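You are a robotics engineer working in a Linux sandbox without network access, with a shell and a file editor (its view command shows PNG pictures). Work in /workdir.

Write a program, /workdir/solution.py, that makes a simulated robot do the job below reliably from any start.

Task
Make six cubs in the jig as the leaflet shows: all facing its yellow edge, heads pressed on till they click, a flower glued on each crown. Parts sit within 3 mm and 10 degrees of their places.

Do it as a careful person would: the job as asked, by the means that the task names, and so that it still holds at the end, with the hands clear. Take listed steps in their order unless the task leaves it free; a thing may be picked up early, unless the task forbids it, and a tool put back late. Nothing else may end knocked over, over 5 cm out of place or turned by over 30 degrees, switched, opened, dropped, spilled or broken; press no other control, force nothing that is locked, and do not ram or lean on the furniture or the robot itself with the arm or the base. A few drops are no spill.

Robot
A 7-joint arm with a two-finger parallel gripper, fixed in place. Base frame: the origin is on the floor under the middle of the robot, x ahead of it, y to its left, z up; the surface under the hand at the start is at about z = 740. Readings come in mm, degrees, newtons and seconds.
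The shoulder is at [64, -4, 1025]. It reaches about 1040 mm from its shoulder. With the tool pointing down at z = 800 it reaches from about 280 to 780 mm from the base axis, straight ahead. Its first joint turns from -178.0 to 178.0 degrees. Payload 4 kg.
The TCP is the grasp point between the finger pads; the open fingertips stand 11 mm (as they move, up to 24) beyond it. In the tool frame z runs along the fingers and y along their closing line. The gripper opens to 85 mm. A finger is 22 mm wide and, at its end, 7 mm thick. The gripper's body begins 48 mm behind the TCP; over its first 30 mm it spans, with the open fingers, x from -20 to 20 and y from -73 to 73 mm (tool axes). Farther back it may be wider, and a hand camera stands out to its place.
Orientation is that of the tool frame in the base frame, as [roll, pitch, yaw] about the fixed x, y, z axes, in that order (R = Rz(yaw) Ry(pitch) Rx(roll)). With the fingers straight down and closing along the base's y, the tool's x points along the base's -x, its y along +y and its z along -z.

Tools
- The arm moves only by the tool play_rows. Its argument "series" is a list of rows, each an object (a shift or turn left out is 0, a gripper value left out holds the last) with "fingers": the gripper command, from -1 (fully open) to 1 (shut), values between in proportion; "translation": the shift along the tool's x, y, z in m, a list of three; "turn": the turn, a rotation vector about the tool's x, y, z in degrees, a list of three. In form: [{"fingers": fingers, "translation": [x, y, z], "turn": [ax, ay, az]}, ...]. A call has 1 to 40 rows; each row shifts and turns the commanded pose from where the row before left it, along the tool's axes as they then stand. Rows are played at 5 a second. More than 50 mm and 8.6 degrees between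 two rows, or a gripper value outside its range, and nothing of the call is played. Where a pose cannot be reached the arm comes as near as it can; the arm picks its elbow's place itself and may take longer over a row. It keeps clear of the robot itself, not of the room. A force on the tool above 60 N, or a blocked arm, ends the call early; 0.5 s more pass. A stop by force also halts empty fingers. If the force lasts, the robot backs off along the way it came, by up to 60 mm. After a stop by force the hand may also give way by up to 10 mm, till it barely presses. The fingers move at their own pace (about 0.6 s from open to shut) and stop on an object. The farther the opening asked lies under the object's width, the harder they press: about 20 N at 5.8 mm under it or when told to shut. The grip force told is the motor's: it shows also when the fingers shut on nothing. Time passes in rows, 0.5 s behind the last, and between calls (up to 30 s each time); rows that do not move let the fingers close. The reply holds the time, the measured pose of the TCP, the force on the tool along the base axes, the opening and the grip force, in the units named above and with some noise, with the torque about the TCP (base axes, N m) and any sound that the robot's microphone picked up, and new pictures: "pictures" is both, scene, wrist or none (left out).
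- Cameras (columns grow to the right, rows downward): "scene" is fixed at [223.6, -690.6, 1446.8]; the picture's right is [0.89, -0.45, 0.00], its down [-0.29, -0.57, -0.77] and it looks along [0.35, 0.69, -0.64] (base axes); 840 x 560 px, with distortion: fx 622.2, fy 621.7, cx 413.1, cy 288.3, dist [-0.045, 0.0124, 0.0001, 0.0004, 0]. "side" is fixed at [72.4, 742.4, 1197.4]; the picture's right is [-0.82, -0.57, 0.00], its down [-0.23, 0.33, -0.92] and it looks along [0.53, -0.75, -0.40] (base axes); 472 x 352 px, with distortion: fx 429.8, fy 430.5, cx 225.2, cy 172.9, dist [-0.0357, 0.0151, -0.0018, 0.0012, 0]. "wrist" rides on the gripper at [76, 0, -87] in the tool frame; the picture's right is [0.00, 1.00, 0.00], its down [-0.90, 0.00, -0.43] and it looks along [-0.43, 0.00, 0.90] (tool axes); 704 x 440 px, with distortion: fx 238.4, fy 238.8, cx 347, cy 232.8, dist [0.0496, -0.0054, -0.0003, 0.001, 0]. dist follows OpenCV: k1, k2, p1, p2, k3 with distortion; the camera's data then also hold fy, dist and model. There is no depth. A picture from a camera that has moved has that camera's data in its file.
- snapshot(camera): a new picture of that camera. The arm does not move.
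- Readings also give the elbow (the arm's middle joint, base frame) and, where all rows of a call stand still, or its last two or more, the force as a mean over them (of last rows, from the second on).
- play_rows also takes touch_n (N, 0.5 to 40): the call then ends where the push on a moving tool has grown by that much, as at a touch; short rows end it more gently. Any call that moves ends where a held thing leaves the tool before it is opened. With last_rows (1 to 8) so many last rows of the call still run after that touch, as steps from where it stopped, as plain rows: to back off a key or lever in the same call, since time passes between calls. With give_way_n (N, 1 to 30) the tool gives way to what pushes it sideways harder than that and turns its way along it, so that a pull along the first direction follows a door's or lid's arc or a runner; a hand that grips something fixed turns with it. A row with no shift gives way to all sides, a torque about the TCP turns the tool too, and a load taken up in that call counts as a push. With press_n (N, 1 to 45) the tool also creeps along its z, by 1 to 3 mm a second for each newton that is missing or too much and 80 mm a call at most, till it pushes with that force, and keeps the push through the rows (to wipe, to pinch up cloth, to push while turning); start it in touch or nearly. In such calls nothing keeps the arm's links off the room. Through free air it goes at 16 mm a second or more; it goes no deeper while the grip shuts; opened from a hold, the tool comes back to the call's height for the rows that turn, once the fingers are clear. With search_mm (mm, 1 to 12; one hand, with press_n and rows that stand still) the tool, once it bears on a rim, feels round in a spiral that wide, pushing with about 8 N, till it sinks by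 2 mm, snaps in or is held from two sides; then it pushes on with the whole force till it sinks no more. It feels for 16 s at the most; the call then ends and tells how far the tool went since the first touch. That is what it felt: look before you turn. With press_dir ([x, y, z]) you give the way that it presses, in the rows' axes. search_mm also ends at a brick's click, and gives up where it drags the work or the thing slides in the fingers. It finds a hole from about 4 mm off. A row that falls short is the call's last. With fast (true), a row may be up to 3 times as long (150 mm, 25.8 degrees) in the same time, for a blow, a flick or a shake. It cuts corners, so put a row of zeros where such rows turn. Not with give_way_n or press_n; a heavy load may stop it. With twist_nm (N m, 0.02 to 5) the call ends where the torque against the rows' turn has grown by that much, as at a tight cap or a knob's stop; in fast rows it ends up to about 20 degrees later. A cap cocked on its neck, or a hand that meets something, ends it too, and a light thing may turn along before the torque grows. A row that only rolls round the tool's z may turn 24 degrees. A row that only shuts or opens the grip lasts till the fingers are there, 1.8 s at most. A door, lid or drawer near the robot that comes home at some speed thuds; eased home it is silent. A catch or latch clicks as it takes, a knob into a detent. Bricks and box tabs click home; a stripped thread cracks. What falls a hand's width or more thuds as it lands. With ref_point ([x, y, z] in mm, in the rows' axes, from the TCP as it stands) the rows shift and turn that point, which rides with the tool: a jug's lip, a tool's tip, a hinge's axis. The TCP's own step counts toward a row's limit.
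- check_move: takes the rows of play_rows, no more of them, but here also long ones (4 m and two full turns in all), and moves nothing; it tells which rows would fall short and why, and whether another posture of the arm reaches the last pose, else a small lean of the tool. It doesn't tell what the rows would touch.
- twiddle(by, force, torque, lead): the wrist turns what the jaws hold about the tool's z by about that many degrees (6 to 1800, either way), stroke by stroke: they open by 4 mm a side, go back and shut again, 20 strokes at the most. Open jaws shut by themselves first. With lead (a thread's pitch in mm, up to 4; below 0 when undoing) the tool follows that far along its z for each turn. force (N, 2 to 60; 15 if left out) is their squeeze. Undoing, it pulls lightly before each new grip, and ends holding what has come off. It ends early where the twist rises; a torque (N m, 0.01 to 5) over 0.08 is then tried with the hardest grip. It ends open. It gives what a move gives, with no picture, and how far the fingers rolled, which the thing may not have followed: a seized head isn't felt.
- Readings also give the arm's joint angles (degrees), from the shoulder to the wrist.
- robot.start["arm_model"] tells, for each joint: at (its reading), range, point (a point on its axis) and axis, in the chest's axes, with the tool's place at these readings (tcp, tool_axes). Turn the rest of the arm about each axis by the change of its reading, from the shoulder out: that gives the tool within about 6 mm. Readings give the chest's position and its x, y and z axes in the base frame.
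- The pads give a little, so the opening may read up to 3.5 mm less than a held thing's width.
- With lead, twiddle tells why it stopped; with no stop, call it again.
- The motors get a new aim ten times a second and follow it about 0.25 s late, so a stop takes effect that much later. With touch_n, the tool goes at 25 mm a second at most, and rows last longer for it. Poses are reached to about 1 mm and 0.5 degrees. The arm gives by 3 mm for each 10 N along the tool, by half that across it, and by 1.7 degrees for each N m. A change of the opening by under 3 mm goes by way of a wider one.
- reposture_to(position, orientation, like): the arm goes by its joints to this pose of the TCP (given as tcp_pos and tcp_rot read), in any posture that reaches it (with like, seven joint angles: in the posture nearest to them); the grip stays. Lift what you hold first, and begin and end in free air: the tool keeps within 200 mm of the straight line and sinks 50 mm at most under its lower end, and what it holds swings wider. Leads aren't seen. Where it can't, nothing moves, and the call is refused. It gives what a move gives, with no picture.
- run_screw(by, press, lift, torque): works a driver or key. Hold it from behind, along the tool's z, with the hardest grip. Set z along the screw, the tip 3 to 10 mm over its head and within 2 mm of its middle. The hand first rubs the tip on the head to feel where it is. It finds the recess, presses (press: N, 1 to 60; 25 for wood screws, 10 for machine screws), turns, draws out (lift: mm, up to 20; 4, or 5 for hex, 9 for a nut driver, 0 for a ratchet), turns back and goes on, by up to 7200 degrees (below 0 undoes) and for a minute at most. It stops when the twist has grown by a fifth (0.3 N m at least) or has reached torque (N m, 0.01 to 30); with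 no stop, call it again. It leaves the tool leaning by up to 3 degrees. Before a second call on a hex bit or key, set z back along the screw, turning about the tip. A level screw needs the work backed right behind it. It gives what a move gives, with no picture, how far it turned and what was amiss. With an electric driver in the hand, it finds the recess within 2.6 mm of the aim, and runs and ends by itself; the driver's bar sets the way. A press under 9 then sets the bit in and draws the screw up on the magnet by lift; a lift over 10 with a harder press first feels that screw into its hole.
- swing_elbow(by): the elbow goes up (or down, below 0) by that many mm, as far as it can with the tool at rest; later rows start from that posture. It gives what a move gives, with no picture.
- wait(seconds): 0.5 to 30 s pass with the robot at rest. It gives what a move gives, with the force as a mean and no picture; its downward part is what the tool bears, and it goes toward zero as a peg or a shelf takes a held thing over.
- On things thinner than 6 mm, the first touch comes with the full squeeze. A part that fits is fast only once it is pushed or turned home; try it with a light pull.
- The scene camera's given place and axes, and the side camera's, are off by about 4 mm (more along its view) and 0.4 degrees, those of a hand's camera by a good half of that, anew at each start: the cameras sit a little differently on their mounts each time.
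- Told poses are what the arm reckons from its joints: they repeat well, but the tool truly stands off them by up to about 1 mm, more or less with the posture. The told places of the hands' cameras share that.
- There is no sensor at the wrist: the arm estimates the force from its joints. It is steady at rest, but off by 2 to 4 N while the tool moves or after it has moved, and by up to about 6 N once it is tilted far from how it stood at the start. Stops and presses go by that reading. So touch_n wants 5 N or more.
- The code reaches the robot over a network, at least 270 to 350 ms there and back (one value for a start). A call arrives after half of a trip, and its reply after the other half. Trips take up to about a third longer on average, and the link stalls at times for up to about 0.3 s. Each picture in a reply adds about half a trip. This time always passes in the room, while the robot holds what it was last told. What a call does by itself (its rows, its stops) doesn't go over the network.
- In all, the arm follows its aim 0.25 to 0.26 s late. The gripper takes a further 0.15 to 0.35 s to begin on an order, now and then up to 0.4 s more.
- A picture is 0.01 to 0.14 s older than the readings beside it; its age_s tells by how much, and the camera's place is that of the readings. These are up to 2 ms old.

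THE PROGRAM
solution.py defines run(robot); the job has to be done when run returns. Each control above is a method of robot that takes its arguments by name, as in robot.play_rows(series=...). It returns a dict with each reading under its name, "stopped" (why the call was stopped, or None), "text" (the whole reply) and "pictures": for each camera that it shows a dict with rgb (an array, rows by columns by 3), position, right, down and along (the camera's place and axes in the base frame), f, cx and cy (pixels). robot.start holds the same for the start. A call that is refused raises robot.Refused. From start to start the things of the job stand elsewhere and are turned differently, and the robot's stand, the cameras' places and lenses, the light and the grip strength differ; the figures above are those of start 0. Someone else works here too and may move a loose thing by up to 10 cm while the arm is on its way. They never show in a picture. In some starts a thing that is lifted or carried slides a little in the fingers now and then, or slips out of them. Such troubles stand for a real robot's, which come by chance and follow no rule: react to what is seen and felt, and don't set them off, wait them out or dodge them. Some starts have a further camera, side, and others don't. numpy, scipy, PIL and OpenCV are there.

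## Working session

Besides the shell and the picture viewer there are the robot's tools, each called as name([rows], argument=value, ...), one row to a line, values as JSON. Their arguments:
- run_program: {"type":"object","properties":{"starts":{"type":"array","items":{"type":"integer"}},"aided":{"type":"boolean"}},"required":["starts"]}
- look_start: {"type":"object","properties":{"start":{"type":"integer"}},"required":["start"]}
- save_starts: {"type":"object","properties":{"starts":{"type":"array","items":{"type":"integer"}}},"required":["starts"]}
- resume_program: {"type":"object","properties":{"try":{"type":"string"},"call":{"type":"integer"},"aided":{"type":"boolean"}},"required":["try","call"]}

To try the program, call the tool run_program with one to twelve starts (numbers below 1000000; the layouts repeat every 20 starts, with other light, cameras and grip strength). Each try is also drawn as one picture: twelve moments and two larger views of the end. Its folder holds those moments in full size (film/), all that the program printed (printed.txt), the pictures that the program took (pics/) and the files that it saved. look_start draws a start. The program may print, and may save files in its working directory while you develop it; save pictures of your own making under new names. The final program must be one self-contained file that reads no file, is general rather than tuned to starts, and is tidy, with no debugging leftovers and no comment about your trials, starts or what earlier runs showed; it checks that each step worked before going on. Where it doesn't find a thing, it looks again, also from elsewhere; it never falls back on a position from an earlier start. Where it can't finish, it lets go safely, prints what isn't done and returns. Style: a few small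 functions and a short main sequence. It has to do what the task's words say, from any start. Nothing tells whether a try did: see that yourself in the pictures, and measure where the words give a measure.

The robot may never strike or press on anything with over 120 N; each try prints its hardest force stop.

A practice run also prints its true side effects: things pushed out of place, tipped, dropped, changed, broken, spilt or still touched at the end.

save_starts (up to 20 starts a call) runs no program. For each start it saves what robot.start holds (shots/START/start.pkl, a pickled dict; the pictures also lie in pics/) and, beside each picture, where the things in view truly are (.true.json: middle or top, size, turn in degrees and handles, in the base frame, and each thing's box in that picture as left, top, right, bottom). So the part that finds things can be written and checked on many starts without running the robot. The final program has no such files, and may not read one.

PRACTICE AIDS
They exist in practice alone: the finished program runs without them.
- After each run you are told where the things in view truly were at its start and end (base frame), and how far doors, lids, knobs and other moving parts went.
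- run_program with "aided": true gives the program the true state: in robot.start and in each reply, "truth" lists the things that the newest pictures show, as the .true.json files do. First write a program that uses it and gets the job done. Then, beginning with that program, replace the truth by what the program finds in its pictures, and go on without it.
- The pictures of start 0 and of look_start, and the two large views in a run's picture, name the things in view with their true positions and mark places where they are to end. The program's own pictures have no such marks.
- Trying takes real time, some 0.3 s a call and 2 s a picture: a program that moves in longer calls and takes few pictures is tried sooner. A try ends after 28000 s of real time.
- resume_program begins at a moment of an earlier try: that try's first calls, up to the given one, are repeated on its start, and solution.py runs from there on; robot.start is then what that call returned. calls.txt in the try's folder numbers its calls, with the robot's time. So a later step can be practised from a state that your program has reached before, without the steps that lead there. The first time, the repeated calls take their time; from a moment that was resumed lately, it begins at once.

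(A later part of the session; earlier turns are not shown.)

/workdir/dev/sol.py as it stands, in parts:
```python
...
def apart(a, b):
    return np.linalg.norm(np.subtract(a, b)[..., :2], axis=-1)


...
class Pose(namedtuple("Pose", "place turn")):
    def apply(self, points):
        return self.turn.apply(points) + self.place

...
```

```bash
    hulls = [cv2.convexHull(pixels, returnPoints=False).ravel() for pixels in flat]
    depth = [np.linalg.norm(pose.apply(points.mean(axis=0)) - view.origin) for points, _ in shape]
    edge = []
    for i, (points, colour) in enumerate(shape):
        ring = np.r_[hulls[i], hulls[i][0]]
        length = np.r_[0, np.cumsum(np.linalg.norm(np.diff(flat[i][ring], axis=0), axis=1))]
        marks = np.linspace(0, length[-1], int(np.clip(length[-1] / 1.5, 8, 200)), endpoint=False)
        rim = np.column_stack([np.interp(marks, length, column) for column in np.c_[points, flat[i]][ring].T])
        normals = (np.roll(rim[:, 3:], -1, axis=0) - np.roll(rim[:, 3:], 1, axis=0)) @ [[0, -1], [1, 0]]
        normals /= np.linalg.norm(normals, axis=1, keepdims=True) + 1e-9
        seen = np.ones(len(rim), bool)
        for j, (_, other) in enumerate(shape):
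            if j != i and (other == colour or depth[j] < depth[i]):
                hull = flat[j][hulls[j]]
                seen &= [cv2.pointPolygonTest(hull, spot, False) < 0 for spot in rim[:, 3:] + normals]
        edge.append(np.c_[rim[:, :3], normals][seen])
    return np.hsplit(np.vstack(edge), [3])


def nearest_edges(view, pixels, normals, reach):
    """For each outline point: how far along its normal the colour changes most, and how plainly (0 to 1)."""
    steps = np.linspace(-reach, reach, 41)
    spots = pixels + np.multiply.outer(steps, normals)
    change = pick(view.rgb, spots - 0.8 * normals) - pick(view.rgb, spots + 0.8 * normals)
    size = np.square(change @ [[1, 0, 0], [-1, -0.7, 0.3], [0, 0.7, 0]]).sum(axis=-1)
    profile = np.log1p(size / 40) * pick(view.clear, spots + 2 * normals)
    return steps[profile.argmax(axis=0)], ramp(profile.max(axis=0), 0.5, 1.8)


def fit(shape, views, start, doubt, reaches=(5, 3.5, 2.5, 2, 1.5)):
    """Move a shape till its outline lies on the pictures' edges; doubt is how far off it may be along and about x, y, z.

    Gives the pose, and the share of the outline that lies on an edge in the last view."""
    shift, prior = np.zeros(6), np.square(doubt) ** -1.0
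    for reach in reaches:
        pose, rows = start.nudged(shift), []
        for view in views:
            points, normals = outline(shape, pose, view)
            pixels = view.project(pose.apply(points))
            moved = [view.project(start.nudged(shift + axis).apply(points)) - pixels for axis in np.eye(6) / 100]
            rows.append(np.column_stack([*(moved * normals).sum(axis=2) * 100, *nearest_edges(view, pixels, normals, reach)]))
        table, step = np.vstack(rows), np.zeros(6)
        slopes, gaps, plain = table[:, :6], table[:, 6], table[:, 7]
        for width in (reach, reach / 2, reach / 3):
            weights = plain / (1 + ((gaps - slopes @ step) / width) ** 2) ** 2
            step = np.linalg.solve(slopes.T * weights @ slopes + np.diag(prior), slopes.T @ (weights * gaps) - prior * shift)
        shift += step
    in_sight = pick(view.clear, (pixels + 2 * normals)[None]).sum()
    return start.nudged(shift), weights[-len(pixels):].sum() / max(in_sight, len(pixels) / 3)


def best_fit(shape, views, starts, doubt, **options):
    return max((fit(shape, views, start, doubt, **options) for start in starts), key=lambda result: result[1])


def find_jig(views, table):
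    """The middle of the six blue frames, turned so that x points to the yellow edge; None if they are not seen."""
    grid, patch = level_grid([600, 0, table + FRAMES], (350, 500), 2), level_grid([0, 0, 0], 110, 2)
    blue, best, jig = seen_anywhere(views, "blue", grid), 0.3, None
    for yaw in range(-88, 92, 4):
        spots = patch @ about_z(yaw).as_matrix()
        frames = abs(abs(spots[:, :, None] - POCKETS).max(axis=3).min(axis=2) - 15) < 4
        pattern = (frames / frames.sum() - ~frames / (~frames).sum()).astype(np.float32)
        _, score, _, (column, row) = cv2.minMaxLoc(cv2.matchTemplate(blue, pattern, cv2.TM_CCORR))
        if score > best:
            best, jig = score, Pose(grid[row + len(patch) // 2, column + len(patch) // 2], about_z(yaw))
    if jig is None:
        return None
    sides = [jig.apply(level_grid([x, 0, -5], (6, 80), 2).reshape(-1, 3))[None] for x in (60, -60)]
    front, back = (seen_anywhere(views, "yellow", side).mean() for side in sides)
    return Pose(jig.place, about_z(jig.yaw + 180 * (back > front)))


def calibrate(views, jig):
    """Fit the camera's mount and the jig's pose to the blue frames as seen from several sides."""
    sights = []
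    for view in views:
        blue = view.colour("blue")
        for pocket in POCKETS:
            spot = jig.apply(pocket)
            for _ in range(3):
                grid = level_grid(spot, 27, 0.5)
                share = view.sample(blue, grid) + 1e-6
                spot = np.tensordot(share, grid, 2) / share.sum()
            if view.sample(view.clear, grid).mean() > 0.97 and share.mean() > 0.08:
                sights.append((view, pocket, view.project(spot)))

    def moved(guess):
        return jig.nudged([*guess[6:8], 0, 0, 0, guess[8]])

    def misfit(guess):
        for each in views:
            each.set_mount(guess[:6])
        errors = [each.project(moved(guess).apply(frame)) - pixel for each, frame, pixel in sights]
        return np.r_[np.ravel(errors) / 0.4, guess[:6] / [2, 2, 4, 0.25, 0.25, 0.25]]

    result = least_squares(misfit, np.zeros(9), loss="soft_l1")
    if len(sights) < 12 or np.median(abs(result.fun)) > 3:
        raise Setback("the jig's frames are not seen plainly")
    return result.x[:6], moved(result.x)


# ---------------------------------------------------------------- the arm

class Arm:
    def __init__(self, robot):
        self.robot, self.reply = robot, robot.start

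    @property
    def pose(self):
        return Pose(np.array(self.reply["tcp_pos"]), Rotation.from_euler("xyz", self.reply["tcp_rot"], degrees=True))

    @property
    def width(self):
        return self.reply["width"]

    def play(self, rows, **options):
        self.reply = self.robot.play_rows(series=rows, **options)
        if self.reply["stopped"] and "touch_n" not in options:
            raise Setback(self.reply["stopped"])

    def coordinates(self, pose):
        """Place and angles of a pose, with the yaw counted the way that the last joint can go."""
        roll, pitch, yaw = (pose.turn * pointing(0)).as_euler("xyz", degrees=True)
        twist = wrap(yaw - bearing(pose.place))
        if abs(twist) > 140:
            twist = wrap(twist - self.reply["joint angles"][6]) + self.reply["joint angles"][6]
        return np.r_[pose.place, roll, pitch, bearing(pose.place) + twist]

    def move(self, *goals, width=None, step=45, rest=0, **options):
        """Go through the goals in straight lines, then stand for so many rows."""
        rows, at = [], self.pose
        for goal in goals:
            start, end = self.coordinates(at), self.coordinates(goal)
            count = max(np.linalg.norm(end[:3] - start[:3]) / step, np.linalg.norm(end[3:] - start[3:]) / 8)
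            for point in np.linspace(start, end, int(count) + 2)[1:]:
                pose = Pose(point[:3], Rotation.from_euler("xyz", point[3:], degrees=True) * pointing(0))
                (shift, turn), at = at.inverse() * pose, pose
                rows.append({"translation": (shift / 1000).tolist(), "turn": turn.as_rotvec(degrees=True).tolist()})
        rows += [{"translation": [0, 0, 0]} for _ in range(rest)]
        if width is not None:
            rows[0]["fingers"] = 1 - width / 42.5
        while len(rows) > 40:
            self.play(rows[:30])
            rows = rows[30:]
        self.play(rows, **options)

    def travel(self, goal, **options):
        """Go to a pose by way of a height that clears everything on the table."""
        here = self.pose
        if apart(here.place, goal.place) < 25 and (here.turn.inv() * goal.turn).magnitude() < 0.3:
            return self.move(goal, **options)
        self.move(*[pose.raised(max(TRAVEL - pose.place[2], 0)) for pose in (here, goal)], goal, **options)

    def feel(self, goal, force=6):
        """Go toward a pose till the tool touches something; gives how far above it the tool ended."""
        self.move(goal, step=10, touch_n=force)
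        return self.pose.place[2] - goal.place[2]

    def grip(self, width):
        self.play([{"fingers": 1 - width / 42.5}])

    def reposture(self, pose, elbow=0):
        """Go to a pose by the joints, with the elbow swung sideways by that angle."""
        base = bearing(pose.place) + elbow / 3
        twist = wrap(pose.yaw - base) if not elbow else -158 * np.sign(elbow)
        self.reply = self.robot.reposture_to(
            position=pose.place.tolist(), orientation=pose.turn.as_euler("xyz", degrees=True).tolist(),
            like=[float(angle) for angle in (base, 35, elbow, 70, -elbow, 70, twist)])


def stretch(place, turn):
    """How far a tool pose lies outside of what the arm reaches with ease."""
    span = np.linalg.norm(place - WRIST * turn.apply(UP) - SHOULDER, axis=-1)
    return np.maximum(np.maximum(span - 712, 275 - span), 0)


def over(spot, height):
    """A tool pose that puts the camera above a spot, looking down on it."""
    for tilt in range(10, 41, 5):
        turn = pointing(bearing(spot), tilt)
        place = np.array([*spot[:2], height]) - turn.apply(CAMERA)
        if not stretch(place, turn):
            return Pose(place, turn)
    out = np.clip(np.hypot(*place[:2]), 380, 850) / np.hypot(*place[:2])
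    return Pose(place * [out, out, 1], pointing(bearing(spot), 10 if out > 1 else 40))


# ---------------------------------------------------------------- choosing a grip

Part = namedtuple("Part", "kind pose view")


def finger_points(kind):
    """Points on the ends of the open fingers and on the way that they close, in the tool's frame."""
    inner, outer, tip = kind.width / 2 + 2, kind.opening / 2 + 7.5, fingertip(kind.opening)
    return np.array([[x, side * y, tip - back] for x in np.linspace(-11, 11, 7) for side in (1, -1)
                     for back, wider in ((0, 0), (6, 0), (12, 7), (24, 11)) for y in np.linspace(inner, outer + wider, 4)])


def hand_spheres(kind):
    """Centres and radii of spheres that cover the hand behind its fingertips."""
    half = kind.opening / 2
    sides = [[0, side * y, z, r] for side in (1, -1) for y, z, r in ((half + 6, 8, 12), (half + 18, -18, 17), (46, -55, 26))]
    return np.hsplit(np.array(sides + [[0, 0, -75, 42], [0, 0, -125, 46], [0, 0, -180, 50], [76, 0, -95, 32]]), [3])


def low_obstacles(part, table):
    """Round a part: maps of the distance to rims and the like, and to other parts, each with the height that they reach."""
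    view, grid = part.view, level_grid([*part.pose.place[:2], table + 10], 80, 1)
    own = np.zeros(view.clear.shape, np.float32)
    for points, _ in part.kind.shape:
        cv2.fillConvexPoly(own, cv2.convexHull(view.project(part.pose.apply(points)).round().astype(np.int32)), 1)
    own = ndimage.binary_dilation(view.sample(own, grid) > 0.3, iterations=3)
    around = ndimage.binary_dilation(own, iterations=5) & ~own
    floor = view.sample(view.colour("green"), grid) > 0.5
    if floor[around].mean() < 0.3:
        light = view.sample(view.rgb[..., 1], grid)
        floor = ndimage.binary_opening(own | (light > 0.85 * np.median(light[around])), iterations=4)
    taken = ndimage.binary_opening(~floor & ~own & (view.sample(view.clear, grid) > 0.5))
    parts = ndimage.binary_opening(taken & (view.sample(view.colour("cream"), grid) > 0.5), iterations=3)
    for mask, height in ((taken, 17), (parts, 38)):
        mask[0, 0] = True
        yield (ndimage.distance_transform_edt(~mask) - ndimage.distance_transform_edt(mask)).astype(np.float32), table + height


def choose_grip(part, table, facing, tall, failed):
    """The best tool pose round a part, and whether the part can go to the jig as it is then held."""
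    kind, (place, _) = part.kind, part.pose
    angle, tilt, slide = (a.ravel() for a in np.meshgrid(np.arange(0, 360, 6), [0, 8, 16, 24, 32, 40, -10, -20], [0, -3, 3, -6, 6]))
    yaw = part.pose.yaw + angle
    turn, sine = pointing(yaw, tilt), np.sin(np.radians(tilt))
    slide = slide + 4 * np.sign(tilt)
    tips = place + about_z(yaw).apply([1, 0, 0]) * slide[:, None] + np.outer(kind.tips + 11 * abs(sine), UP)
    tcp = tips - fingertip(kind.width) * turn.apply(UP)
    twist = abs(wrap(yaw - bearing(place)))

    def placed(points):
        return points @ turn.as_matrix().transpose(0, 2, 1) + tcp[:, None]

    fingers, room = placed(finger_points(kind)), np.full(len(yaw), 99.0)
    for distance, top in low_obstacles(part, table):
        free = pick(distance, np.clip(fingers[..., 1::-1] - place[1::-1] + 80, 0, 160))
        room = np.minimum(room, np.where(fingers[..., 2] < top, free, 99).min(axis=1))
    centres, radii = hand_spheres(kind)
    for back in (0, HOVER):
        room = np.minimum(room, (tall.query(placed(centres - back * UP))[0] - radii.T).min(axis=1) / 2 - 3)
    suits = {"body": abs(wrap(facing + angle)) < 115, "head": angle % 180 == 90, "flower": angle % 36 == 18}[kind.name]
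    direct = suits & (tilt == 0) & (abs(slide) <= 3)
    cost = (np.maximum(4 - room, 0) ** 2 + 8 * ~direct + 0.1 * abs(tilt) + 0.15 * (slide - 4 * np.sign(tilt)) ** 2
            + (twist / 80) ** 2 + 1e4 * (twist > 128) + 100 * (stretch(tcp, turn) + stretch(tcp * [1, 1, 0] + TRAVEL * UP, turn)))
    for other in failed:
        cost += 30 * (apart(tcp, other.place) < 12) * (abs(wrap(yaw - other.yaw, 180)) < 15)
    best = cost.argmin()
    return Pose(tcp[best], turn[best]), direct[best] and (room[best] > 2 or kind is not FLOWER)


# ---------------------------------------------------------------- the work

class Bench:
    """The arm at its table, with what it has found out there."""

    def __init__(self, robot):
        self.arm = Arm(robot)
        self.tint, self.mount, self.table = (0, 0), np.zeros(6), TABLE
        self.jig = self.stand = self.clearing = self.tall = None
        self.views, self.surveys = [], 0
        self.spots, self.failed = {}, []
        self.held = None            # the kind and the pose in the tool's frame of what the fingers hold
        self.built = {}             # (kind's name, pocket's number): pose

    def look(self, pose=None, **options):
        if pose is None:
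            self.arm.move(rest=1, pictures="wrist")
        else:
            self.arm.travel(pose, rest=2, pictures="wrist", **options)
        return View(self.arm.reply, self.tint, self.mount)

    # -- finding things

    def survey(self):
        """Look over the whole table, each time from other places than the time before."""
        self.surveys += 1
        lanes = ((430, 0), (620, 20)) if self.surveys % 2 else ((380, 0), (660, 15))
        stops = [-420, -140, 140, 420] if self.surveys % 2 else [-480, -240, 0, 240, 480]
        self.views = [self.look(Pose(np.array([x, side * y, 1000.0]), pointing(0, tilt)), width=85)
                      for (x, tilt), side in zip(lanes, (1, -1)) for y in stops]
        self.spots = {}

    def map_table(self):
        """From the last survey: a clear spot near the jig, and points on all that stands tall."""
        grid = level_grid([600, 0, self.table], (400, 600), 4)
        green = seen_anywhere(self.views, "green", grid) > 0.5
        room = 4 * ndimage.distance_transform_edt(ndimage.binary_closing(green))
        handy = abs(apart(grid, 0) - 480) < 130
        self.clearing = grid.reshape(-1, 3)[np.argmax(handy * (np.minimum(room, 75) - apart(grid, self.jig.place) / 20 + 99))]
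        leaflet = ndimage.binary_opening(~green & (grid[..., 0] > self.jig.place[0] + 200), np.ones((12, 40)))
        foot = grid[leaflet & (np.cumsum(leaflet, axis=0) == 1)]
        points = [foot + [0.45 * z, 0, z] for z in range(0, 260, 8)]
        points += [self.jig.apply(pocket) + lump([0, 0, 30], [20, 22, 28]) for pocket in POCKETS]
        if self.stand:
            points += [self.stand.apply(level_grid([0, 0, z], (15, 24), 6).reshape(-1, 3)) for z in range(10, 125, 8)]
        self.tall = cKDTree(np.vstack(points))

    def get_bearings(self):
        """Find the jig, feel the table's height, calibrate the camera and find the glue."""
        self.arm.reposture(Pose(np.array([430, -300, 1000.0]), pointing(0)))
        self.tint = (0, 0)
        self.survey()
        self.tint = colour_cast(self.views)
        for view in self.views:
            view.tint = self.tint
        self.jig = find_jig(self.views, self.table)
        if self.jig is None:
            raise Setback("the jig is not in sight")
        self.map_table()
        touch = Pose(self.clearing + fingertip(0) * UP, pointing(0))
        self.arm.travel(touch.raised(20), width=0)
        miss = self.arm.feel(touch.raised(-12)) - 12
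        if abs(miss) > 10:
            raise Setback("the table is not felt where it is seen")
        self.table, self.jig = self.table + miss, self.jig.raised(miss)
        close = [self.look(Pose(self.jig.place + pointing(yaw).apply([-20, 0, -height]), pointing(yaw)), width=85)
                 for yaw, height in ((-90, 75), (0, 90), (90, 75))]
        self.mount, self.jig = calibrate(self.views + close, self.jig)
        self.find_stand()
        self.map_table()

    def find_stand(self):
        for spot in patches(self.views, "dark", 30, 55, np.array([650, 0, self.table + 12]), (280, 520))[:4]:
            view = self.look(over(spot - [90, 0, 0], self.table + 330), width=85)
            starts = [Pose(spot + [x, 0, -12], about_z(yaw)) for yaw in range(-45, 46, 15) for x in (-7, 7)]
            pose, share = best_fit(STAND, [view], starts, [9, 9, 0.5, 0.01, 0.01, 15], reaches=(9, 7, 5, 3, 2, 1.5))
            if share > 0.3:
                self.stand = pose
                return
        raise Setback("the glue is not in sight")

    def is_loose(self, spot):
        """Whether a spot may hold a part that is not yet built in."""
        return all(apart(spot, pose.place) > 24 for pose in self.built.values()) and self.tall.query(spot)[0] > 8

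    def examine(self, kind, spot):
        """Look down on a spot; gives the part of that kind at or near it, or None."""
        for _ in range(2):
            view = self.look(over(spot, self.table + 270), width=85)
            near = patches([view], kind.colour, kind.core, kind.span, np.r_[spot[:2], self.table + 2 + kind.rise], 130)
            for place in sorted(filter(self.is_loose, near[:8]), key=lambda other: apart(other, spot))[:5]:
                starts = [Pose(place, about_z(yaw)) for yaw in range(0, kind.symmetry, 24)]
                pose, share = best_fit(kind.shape, [view], starts, [3, 3, 0.3, 0.01, 0.01, 20])
                if share > 0.36:
                    break
            else:
                return None
            if apart(pose.place, spot) < 30:
                break
            spot = pose.place
        return Part(kind, pose, view)

    def find(self, kind):
        """A loose part of a kind, from the spots that the survey shows; a new survey when these run out."""
        for _ in range(3):
            if kind.name not in self.spots:
                centre = np.array([580, 0, self.table + 2 + kind.rise])
                spots = patches(self.views, kind.colour, kind.core, kind.span, centre, (380, 660))
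                self.spots[kind.name] = list(filter(self.is_loose, spots))[:7 - sum(name == kind.name for name, _ in self.built)]
            spots = self.spots[kind.name]
            while spots:
                if part := self.examine(kind, spots[0]):
                    spots[:] = [part.pose.place] + [spot for spot in spots if apart(spot, part.pose.place) > 15]
                    return part
                spots.pop(0)
            self.survey()
            self.map_table()
        raise Setback(f"no loose {kind.name} is in sight")

    # -- handling parts

    def take(self, part, hand):
        """Look again from close by, grip the part and lift it."""
        kind, arm = part.kind, self.arm
        view = self.look(hand.backed(HOVER), width=kind.opening)
        pose, share = fit(kind.shape, [part.view, view], part.pose, [2, 2, 3, 0.01, 0.01, 5])
        if share < 0.25:
            raise Setback(f"the {kind.name} is no longer where it was")
        hand = pose * part.pose.inverse() * hand
        arm.move(hand.backed(32))
        if arm.feel(hand) > 2.5:
            self.failed.append(hand)
            arm.move(hand.backed(HOVER))
            raise Setback(f"something is in the way round the {kind.name}")
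        arm.grip(0)
        if not kind.width - 3 < arm.width < kind.opening - 4:
            self.failed.append(hand)
            raise Setback(f"the fingers missed the {kind.name}")
        place, turn = arm.pose.inverse() * pose
        self.held = kind, Pose(place * [1, 0, 1], turn)
        self.spots[kind.name].pop(0)
        arm.move(arm.pose.raised(25), step=10)

    def carry(self, target, above):
        """Bring the held part above its target and see how it sits in the fingers; gives the tool pose for the target."""
        kind, held = self.held
        view = self.look((target * held.inverse()).raised(above))
        pose, share = fit(kind.shape, [view], self.arm.pose * held, [2, 2, 0.3, 0.5, 0.5, 5])
        if self.arm.width < kind.width - 3 or share < 0.2:
            raise Setback(f"the {kind.name} is not in the fingers as it was")
        self.held = kind, self.arm.pose.inverse() * pose
        return target * self.held[1].inverse()

    def let_go(self):
        """Open the fingers, draw back and look."""
        self.arm.grip(self.arm.width + 11)
        self.held = None
        return self.look(self.arm.pose.backed(40), step=20)

    def set_down(self):
        """Stand the held part on the clear spot."""
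        kind, held = self.held
        turn = about_z(bearing(self.clearing) - self.arm.pose.yaw + (self.arm.pose * held).yaw)
        hand = Pose(np.r_[self.clearing[:2], self.table + kind.rise], turn) * held.inverse()
        self.arm.travel(hand.raised(20))
        self.arm.feel(hand.raised(-3), force=5)
        self.let_go()
        self.spots[kind.name].insert(0, self.clearing)

    def fetch(self, kind):
        """A part and a grip on it that suits the jig. One that lies awkwardly is first moved to the clear spot."""
        for _ in range(3):
            part = self.find(kind)
            hand, direct = choose_grip(part, self.table, self.jig.yaw, self.tall, self.failed)
            if direct:
                return part, hand
            self.take(part, hand)
            self.set_down()
        raise Setback(f"no good grip on a {kind.name}")

    def check(self, kind, pocket, target, view):
        """Note a part as built in if the picture shows it in its place."""
        turned = Pose(target.place, about_z(target.yaw + 180))
        pose, share = best_fit(kind.shape, [view], [target, turned], [3, 3, 0.3, 0.5, 0.5, 8])
        if share < 0.22 or apart(pose.place, target.place) > 2.5 or abs(wrap(pose.yaw - target.yaw, kind.symmetry)) > 8:
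            raise Setback(f"the {kind.name} does not sit as it should")
        self.built[kind.name, pocket] = Pose(pose.place, about_z(pose.yaw))

    def add_body(self, pocket):
        target = Pose(self.jig.apply(POCKETS[pocket] + [-1, 0, BOARD - FRAMES + BODY.rise]), self.jig.turn)
        self.take(*self.fetch(BODY))
        hand = self.carry(target, 25)
        self.arm.move(hand.raised(13))
        self.arm.feel(hand.raised(-1), force=5)
        self.check(BODY, pocket, target, self.let_go())

    def add_head(self, pocket):
        target = Pose(np.r_[self.built["body", pocket].place[:2], self.table + BOARD + NECK], self.jig.turn)
        self.take(*self.fetch(HEAD))
        hand = self.carry(target, 30)
        self.arm.move(hand.raised(12))
        self.arm.move(hand.raised(-3), step=2, rest=2)
        if "snap" not in str(self.arm.reply.get("heard")):
            raise Setback("the head did not click")
        self.check(HEAD, pocket, target, self.let_go())

    # -- glue

    def take_bottle(self):
        """Grip the bottle by its narrow sides, with the camera on the side of its label, and lift it out."""
        arm = self.arm
        grip = Pose(np.array([0, 0, 103.0]), pointing(180, -27)).backed(12)
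        side = np.sign(wrap(self.stand.yaw + 179.9 - bearing(self.stand.place)))
        side = 1 if abs(wrap(self.stand.yaw - bearing(self.stand.place))) < 5 else side
        front = (self.stand * grip).backed(170)
        arm.travel(Pose(front.place, pointing(bearing(front.place), 15)), width=60)
        arm.reposture(front, elbow=-45 * side)
        view = self.look((self.stand * grip).backed(HOVER))
        self.stand, share = fit(STAND, [view], self.stand, [5, 5, 0.3, 0.01, 0.01, 5], reaches=(9, 6, 4, 2.5, 1.5))
        if share < 0.25:
            raise Setback("the glue is no longer where it was")
        if arm.feel(self.stand * grip) > 2.5:
            raise Setback("something is in the way round the bottle")
        arm.grip(32)
        if not 33 < arm.width < 40:
            raise Setback("the fingers missed the bottle")
        held = arm.pose.inverse() * self.stand
        arm.move(arm.pose.raised(90), step=15, rest=2, pictures="wrist")
        return self.bottle_in_hand(held, View(arm.reply, self.tint, self.mount)), side

    def bottle_in_hand(self, held, view):
        pose, share = fit(BOTTLE, [view], self.arm.pose * held, [2, 2, 3, 1, 1, 1])
        if share < 0.2:
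            raise Setback("the bottle is not in the fingers as it was")
        return self.arm.pose.inverse() * pose

    def dab(self, crown):
        """Take the bottle, leave a dab of glue on a crown and put the bottle back."""
        arm = self.arm
        held, side = self.take_bottle()
        turn = pointing(bearing(crown) + 165 * side, -27)
        held = self.bottle_in_hand(held, self.look(Pose(crown + 40 * UP - turn.apply(held.apply(NOZZLE)), turn)))
        hand = Pose(crown - turn.apply(held.apply(NOZZLE)), turn)
        arm.move(hand.raised(10))
        arm.feel(hand.raised(0.5), force=5)
        arm.move(rest=4)
        view = self.look(self.stand.raised(90) * held.inverse())
        hand = self.stand * self.bottle_in_hand(held, view).inverse()
        arm.move(hand.raised(45))
        if arm.feel(hand, force=5) > 4:
            raise Setback("the bottle does not go into its stand")
        arm.grip(60)
        arm.move(hand.backed(170))

    def add_flower(self, pocket):
        arm, head = self.arm, self.built["head", pocket]
        crown = head.place + CROWN * UP
        part, hand = self.fetch(FLOWER)
        self.dab(crown)
        arm.reposture(Pose(np.r_[hand.place[:2], 1000], hand.turn))
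        self.take(part, hand)
        yaw = self.jig.yaw + 72 * round(wrap((arm.pose * self.held[1]).yaw - arm.pose.yaw - self.jig.yaw) / 72)
        target = Pose(crown + FLOWER.rise * UP, about_z(yaw))
        hand = self.carry(target, 25)
        arm.move(hand.raised(8))
        arm.feel(hand.raised(-4), force=5)
        arm.move(arm.pose.raised(-2.5))
        arm.reply = arm.robot.wait(seconds=HOLD)
        before, _ = fit(HEAD.shape, [self.look(hand)], head, [1, 1, 1, 0.01, 0.01, 1])
        after, _ = fit(HEAD.shape, [self.look(hand.raised(4))], before.raised(2), [0.05, 0.05, 5, 0.01, 0.01, 0.01])
        arm.feel(hand.raised(-1), force=5)
        if after.place[2] - before.place[2] < 1.8:
            raise Setback("the flower did not stick")
        self.check(FLOWER, pocket, target, self.let_go())

    def recover(self):
        """After a setback: rise, and stand what is held on the table."""
        if self.held and self.arm.width > self.held[0].width - 3:
            self.set_down()
        self.held = None
        self.arm.grip(min(self.arm.width + 10, 85))
        self.arm.move(self.arm.pose.raised(max(TRAVEL - self.arm.pose.place[2], 0)))


def attempt(bench, step, *arguments):
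    """Try a step till it works; gives what went wrong last, or None."""
    for _ in range(5):
        try:
            return step(*arguments)
        except Setback as setback:
            trouble = setback
            bench.recover()
    return trouble


def run(robot):
    bench = Bench(robot)
    if trouble := attempt(bench, bench.get_bearings):
        return print("No cub is made:", trouble)
    for add in (bench.add_body, bench.add_head, bench.add_flower):
        for pocket in range(len(POCKETS)):
            if trouble := attempt(bench, add, pocket):
                return print("Not done:", add.__name__, pocket, trouble)
        bench.survey()
        bench.map_table()
E
cat > tail.py <<'E'


# ================================================================ DEBUG TAIL (development only)
import pickle as _pickle, traceback as _tb, sys as _sys, os as _os, time as _time
np.set_printoptions(suppress=True, precision=1, linewidth=220)
_f = open('dbg.txt', 'w'); _S = dict(n=0, t=0, crops=[], log=[], truth=[], sheet=0)
def _say(*a): print(*a, file=_f, flush=True)
_KN = {'stopped','text','time_s','tcp_pos','tcp_rot','wrist_force','wrist_torque','width','gripper_force','joint angles','elbow','chest position','chest axes','truth','pictures','arm_model',"joints allow a turn about the tool's z of"}
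class _Robot:
    def __init__(s, r): s._r = r; s.start = r.start; s.Refused = r.Refused
    def __getattr__(s, name):
        def call(**k):
            try: r = getattr(s._r, name)(**k)
            except s._r.Refused as e:
                _say('  REFUSED', name, e); print('REFUSED', name, str(e)[:150]); raise
            _S['n'] += 1; _S['t'] = r.get('time_s', 0)
            if name == 'check_move': return r
            fr = _sys._getframe(1); st = []
            while fr and fr.f_code.co_name not in ('run', 'attempt'):
                if not fr.f_code.co_name.startswith('_') and fr.f_code.co_name not in ('play', 'move', 'travel', '<listcomp>'): st.append(fr.f_code.co_name)
                fr = fr.f_back
            _say(f"{_S['n']} t{r['time_s']:.0f} {'<'.join(st[:3])} n{len(k.get('series', []))}", np.array(r['tcp_pos']), np.array(r['tcp_rot']).round(), 'F', np.array(r['wrist_force']).round(), 'w', r['width'], r['gripper_force'], 'q', [int(x) for x in r['joint angles']], r['stopped'] or '', {a: b for a, b in r.items() if a not in _KN} or '')
            if r.get('pictures'):
                _S['truth'] = r.get('truth', [])
                d = {a: b for a, b in r.items() if a not in ('arm_model', 'pictures')}
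                d['pictures'] = {c: {**p, 'rgb': cv2.imencode('.png', p['rgb'])[1]} for c, p in r['pictures'].items()}
                d['n'] = _S['n']; d['where'] = st
                with open('pics.pkl', 'ab') as g: _pickle.dump(d, g)
            return r
        return call
def _flush():
    c = _S['crops']
    if c:
        while len(c) % 10: c.append(c[0] * 0)
        cv2.imwrite(f"fit_{_S['sheet']}.jpg", np.vstack([np.hstack(c[i:i + 10]) for i in range(0, len(c), 10)])); _S['sheet'] += 1; _S['crops'] = []
def _report(shape, views, res, who):
    pose, share = res; v = views[-1]; allp = np.vstack([p for p, _ in shape]); c = pose.apply(allp.mean(0)); rad = np.linalg.norm(allp - allp.mean(0), axis=1).max() + 9
    u = v.project(c); k = 90 / (rad * v.focal[0] / np.linalg.norm(c - v.origin)); M = np.array([[k, 0, 90 - k * u[0]], [0, k, 90 - k * u[1]]])
    im = cv2.warpAffine(v.rgb[:, :, ::-1].astype(np.uint8), M, (180, 180), flags=cv2.INTER_CUBIC)
    for p in v.project(pose.apply(outline(shape, pose, v)[0]))[::2]: cv2.circle(im, tuple(int(x) for x in np.clip((M @ [*p, 1]) * 8, -9999, 9999)), 5, (0, 0, 255), -1, cv2.LINE_AA, 3)
    cv2.putText(im, f"{_S['n']} {who} {share:.2f}", (2, 12), 0, .42, (255, 0, 0)); _S['crops'].append(im)
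    if len(_S['crops']) >= 60: _flush()
    name = next((K.name for K in (BODY, HEAD, FLOWER) if K.shape is shape), 'glue'); T = [t for t in _S['truth'] if name in t['name'] and apart(t['centre'], pose.place) < 20]; tr = ''
    if T:
        t = min(T, key=lambda t: np.linalg.norm(t['centre'] - pose.place))
        tr = f"| true {t['centre']} yaw {wrap(t['yaw'] - 90):.0f} tilt {t['tilt']} err {pose.apply([0 if name == 'flower' else 1.1, 0, 0]) - t['centre']} {wrap(pose.yaw - t['yaw'] + 90, 72 if name == 'flower' else 360):.0f}"
    _say(f"    fit {who} {name} {pose.place} yaw {pose.yaw:.1f} lean {pose.lean:.1f} share {share:.2f} {tr}")
_fit, _best = fit, best_fit
def fit(shape, views, *a, **k):
    r = _fit(shape, views, *a, **k); who = _sys._getframe(1).f_code.co_name
    if not who.startswith('<'): _report(shape, views, r, who)
    return r
def best_fit(shape, views, *a, **k):
    r = _best(shape, views, *a, **k); _report(shape, views, r, _sys._getframe(1).f_code.co_name); return r
def _wrapf(name):
    g = globals()[name]
    def w(*a, **k):
        r = g(*a, **k); _say('   ', name, [(x.place, round(x.yaw, 1), round(180 - x.lean)) if isinstance(x, Pose) else x for x in (r if type(r) is tuple else [r])]); return r
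    globals()[name] = w
for _n in ('choose_grip', 'calibrate', 'colour_cast', 'find_jig'): _wrapf(_n)
def _init(s, *a):
    Exception.__init__(s, *a); _say('  SETBACK', *a); print(f"{_S['n']}:", str(a[0])[:70])
Setback.__init__ = _init
_run = run
def run(robot):
    t = _time.time()
    try: _run(_Robot(robot))
    except Exception: _say(_tb.format_exc()); print(_tb.format_exc()[-600:])
    _flush(); print('calls', _S['n'], 'time', _S['t'], 'real', round(_time.time() - t))
E
cat > mk.py <<'E'
import sys
s=open('/workdir/dev/sol.py').read()
if 'final' not in sys.argv: s+=open('/workdir/dev/tail.py').read()
for f in sys.argv[1:]:
    if f.endswith('.py'): s+=open('/workdir/dev/'+f).read()
open('/workdir/solution.py','w').write(s)
E
python mk.py; cat > v.py <<'E'
from sol import *
import sol,pickle,time
from ds import logs
from mont import mont
np.set_printoptions(suppress=True,precision=1,linewidth=200)
D=logs(); cal={q['s']:q['cal'] for q in pickle.load(open('S.pkl','rb'))}; ims=[]
class R: start={}
for s,L in D.items():
    for l in L: l['pictures']={'wrist':l['pic']}
    b=Bench(R); b.views=[View(l,cal[s][0],cal[s][1][:6]) for l in L[:8]]; b.jig=find_jig(b.views,740); b.map_table()
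    sp=patches(b.views,"dark",30,55,np.array([650,0,752.]),(280,520))
    starts=[Pose(sp[0]+[x,0,-12],about_z(yaw)) for yaw in range(-45,46,15) for x in (-7,7)]
    v=min(b.views[4:],key=lambda v:apart(v.origin,sp[0])); t=time.time()
    r=best_fit(STAND,[v],starts,[9,9,.5,.01,.01,15],reaches=(9,7,5,3,2,1.5)); b.stand=r[0]; b.map_table()
    P=b.tall.data; P=P[P[:,2]==740]
    print(s,b.jig.place,b.jig.yaw,b.clearing,np.array(sp[:3])[:,:2].tolist(),r[0].place,round(r[0].yaw,1),round(r[1],2),round(time.time()-t,1),'leaflet',P.min(0),P.max(0))
    for l in L[11:]:
        if l['tag']!='high': continue
        t=l['t']; K={'body':BODY,'head':HEAD,'flower':FLOWER}[t['name'].split()[-1]]; v=View(l,cal[s][0],cal[s][1][:6])
        pose,sh=fit(K.shape,[v],Pose(np.array(t['centre']),about_z(t['yaw']-90)),[3,3,.3,.01,.01,20]); part=Part(K,pose,v)
        hand,direct=choose_grip(part,740,180,b.tall,[])
        g=level_grid([*pose.place[:2],750],80,1); im=v.sample(v.rgb[:,:,::-1],g).astype(np.uint8); (d1,_),(d2,_)=low_obstacles(part,740)
        im[abs(d1)<=1]=(255,0,0); im[abs(d2)<=1]=(0,255,255)
        for p in hand.apply(finger_points(K)):
            if p[2]<757 or (K is BODY and p[2]<768): cv2.circle(im,(int(p[1]-pose.place[1]+80.5),int(p[0]-pose.place[0]+80.5)),0,(0,0,255),-1)
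        im=im[::-1,::-1].copy(); cv2.putText(im,f"{s} {direct} t{180-hand.lean:.0f} y{hand.yaw:.0f}",(2,12),0,.4,(0,0,255)); ims.append(im)
mont(ims,'m1.png',cols=11,scale=1.1)
E
time python v.py
```

```text
1 [ 572.  -110.   759.5] 180.0 [424. -72. 740.] [[762.0, -370.0]] [ 757.8 -371.2  740. ] 4.6 0.32 0.3 leaflet [ 824. -600.  740.] [944. 600. 740.]
9 [ 574.  -110.   759.5] 180.0 [424. -56. 740.] [[760.0, -374.0]] [ 756.6 -375.6  739.9] 7.0 0.38 0.3 leaflet [ 828. -600.  740.] [944. 600. 740.]
6 [574.   40.  759.5] 180.0 [424.  16. 740.] [[764.0, -226.0]] [ 760.7 -228.6  740. ] 0.6 0.33 0.3 leaflet [ 820. -600.  740.] [952. 600. 740.]
28 [572.   -8.  759.5] 180.0 [420.  68. 740.] [[770.0, -232.0]] [ 764.9 -235.5  740. ] 5.1 0.32 0.3 leaflet [ 824. -600.  740.] [952. 600. 740.]
19 [576.  140.  759.5] 180.0 [428. 140. 740.] [[764.0, -118.0]] [ 761.6 -116.8  740.1] 0.7 0.3 0.3 leaflet [ 828. -600.  740.] [956. 600. 740.]
34 [ 574.  -112.   759.5] 180.0 [428. -32. 740.] [[764.0, -356.0]] [ 762.1 -353.2  740. ] -15.1 0.33 0.3 leaflet [ 828. -600.  740.] [944. 600. 740.]
real	0m40.602s
user	0m39.341s
sys	0m1.738s
```

View /workdir/dev/m1.png

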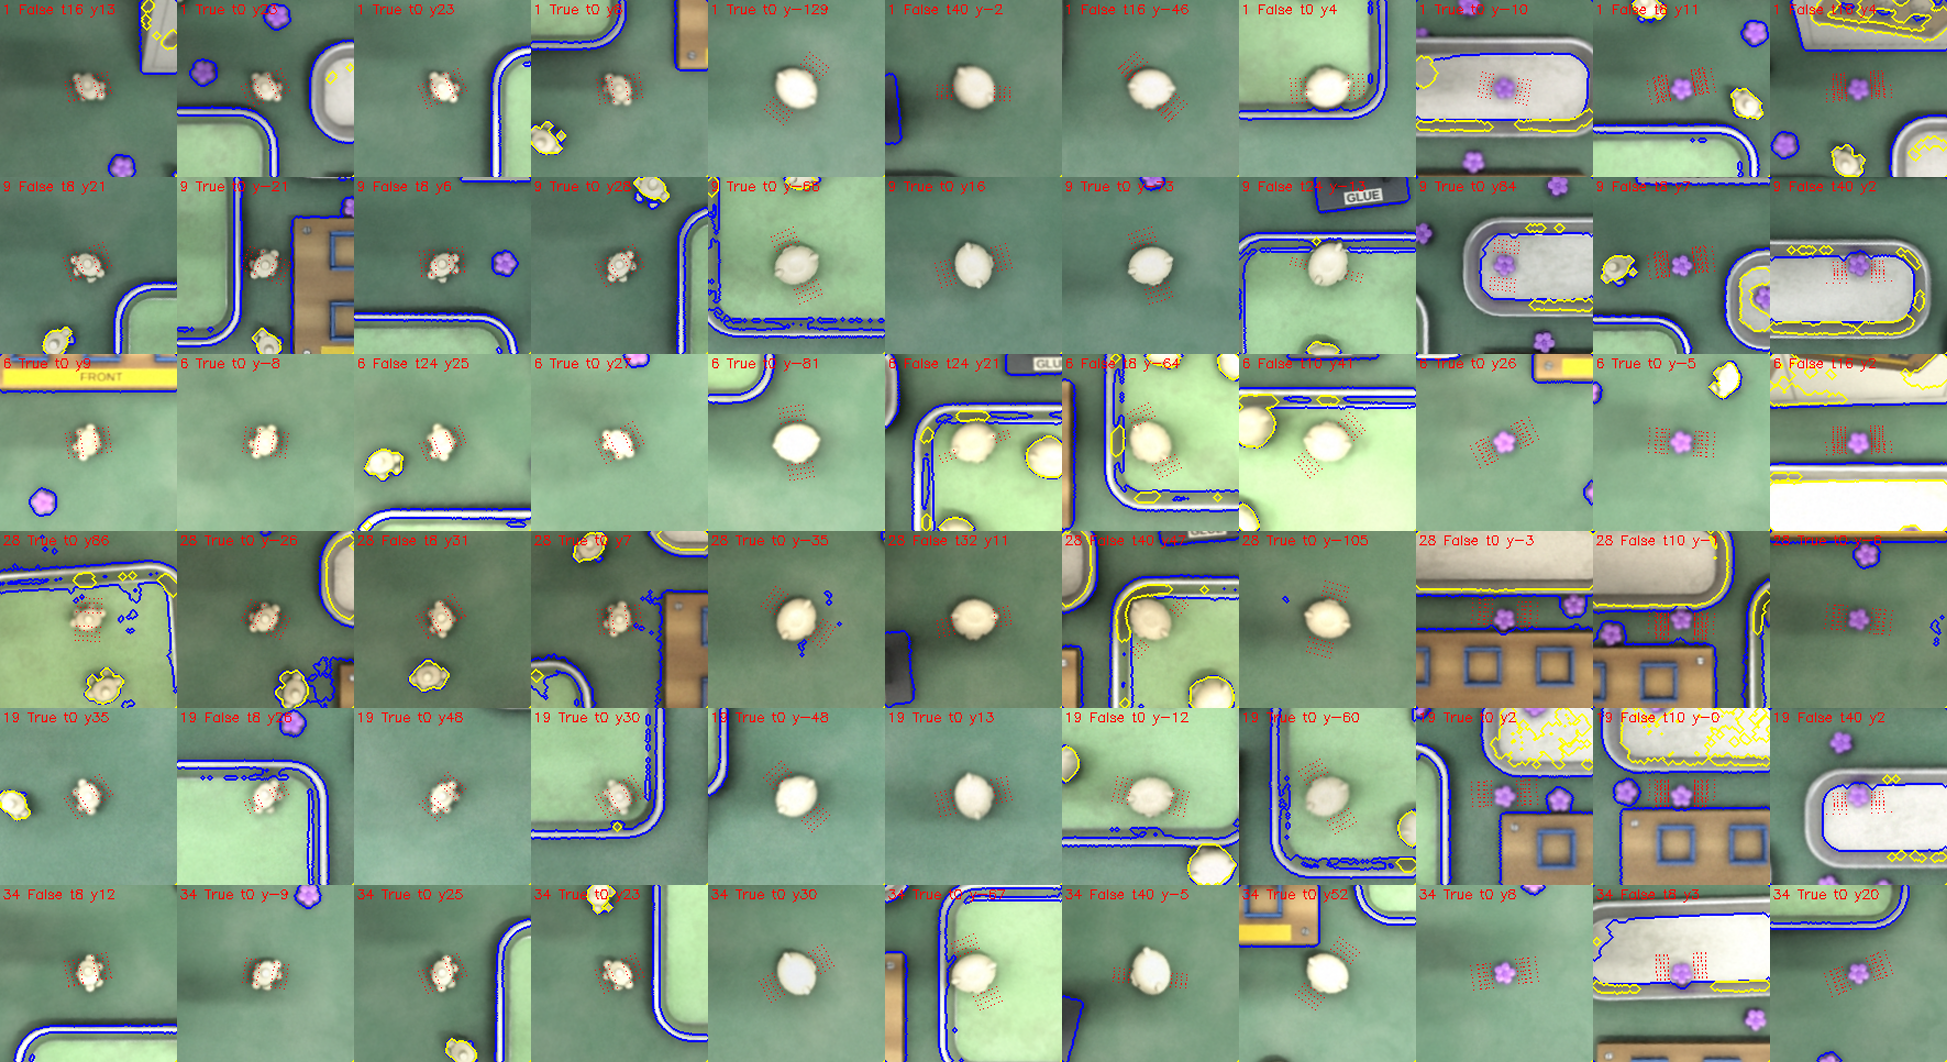

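```bash
cd /workdir/dev; python - <<'E'
s=open('sol.py').read()
s=s.replace("[0, 8, 16, 24, 32, 40, -10, -20]","[0, 8, 16, 23, 30, 36, -10, -20]")
s=s.replace("~green & (grid[..., 0] > self.jig.place[0] + 200)","~green & (apart(grid, self.jig.apply([-400, 0, 0])) < 280) & (grid[..., 0] > self.jig.place[0] + 200)")
s=s.replace("            if share > 0.3:\n                self.stand","            if share > 0.22:\n                self.stand")
open('sol.py','w').write(s)
E
python mk.py
```

```text
(no output)
```

run_program(starts=[0], aided=true)

```text
start 0: the program ran to its end; ended at 765 s after 304 calls; force stops 0; side effects: none; picture: runs/014_start0/film.png
truly, at the start (base frame, mm): large cub body middle [703.0, 250.0, 759.0], turned -179.0 degrees; large flower middle [729.0, -33.0, 748.0], turned 48.0 degrees; large cub body middle [806.0, 329.0, 755.0], turned 12.0 degrees; large flower middle [789.0, 209.0, 744.0], turned -137.0 degrees; large cub body middle [547.0, 348.0, 755.0], turned -67.0 degrees; large flower middle [839.0, 104.0, 744.0], turned 167.0 degrees; large cub body middle [530.0, 422.0, 755.0], turned -16.0 degrees; large flower middle [448.0, 151.0, 744.0], turned -120.0 degrees; large cub body middle [610.0, 178.0, 755.0], turned 19.0 degrees; large flower middle [785.0, 273.0, 744.0], turned 130.0 degrees; large cub body middle [514.0, 92.0, 755.0], turned -94.0 degrees; large flower middle [417.0, -120.0, 744.0], turned 51.0 degrees; large cub head middle [493.0, -100.0, 754.0], turned -122.0 degrees; large cub head middle [645.0, -414.0, 754.0], turned -38.0 degrees; large cub head middle [710.0, -146.0, 758.0], turned 49.0 degrees; large cub head middle [620.0, -189.0, 758.0], turned 56.0 degrees
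truly, at the end (base frame, mm): large cub body middle [594.0, 103.0, 769.0], turned -90.0 degrees; large flower middle [729.0, -33.0, 748.0], turned 48.0 degrees; large cub body middle [656.0, -25.0, 769.0], turned -90.0 degrees; large flower middle [789.0, 209.0, 744.0], turned -137.0 degrees; large cub body middle [593.0, 40.0, 769.0], turned -90.0 degrees; large flower middle [839.0, 104.0, 744.0], turned 167.0 degrees; large cub body middle [594.0, -24.0, 769.0], turned -90.0 degrees; large flower middle [448.0, 151.0, 744.0], turned -120.0 degrees; large cub body middle [655.0, 103.0, 769.0], turned -90.0 degrees; large flower middle [785.0, 273.0, 744.0], turned 130.0 degrees; large cub body middle [656.0, 40.0, 769.0], turned -90.0 degrees; large flower middle [417.0, -120.0, 744.0], turned 51.0 degrees; large cub head middle [593.0, 40.0, 791.0], turned -89.0 degrees; large cub head middle [594.0, -24.0, 791.0], turned -91.0 degrees; large cub head middle [655.0, 40.0, 791.0], turned -92.0 degrees; large cub head middle [593.0, 103.0, 791.0], turned -90.0 degrees
240: the head did not click
255: the head did not click
268: the head is not in the fingers as it was
283: the head did not click
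298: the head did not click
Not done: add_head 5 the head did not click
calls 304 time 764.6 real 796
```

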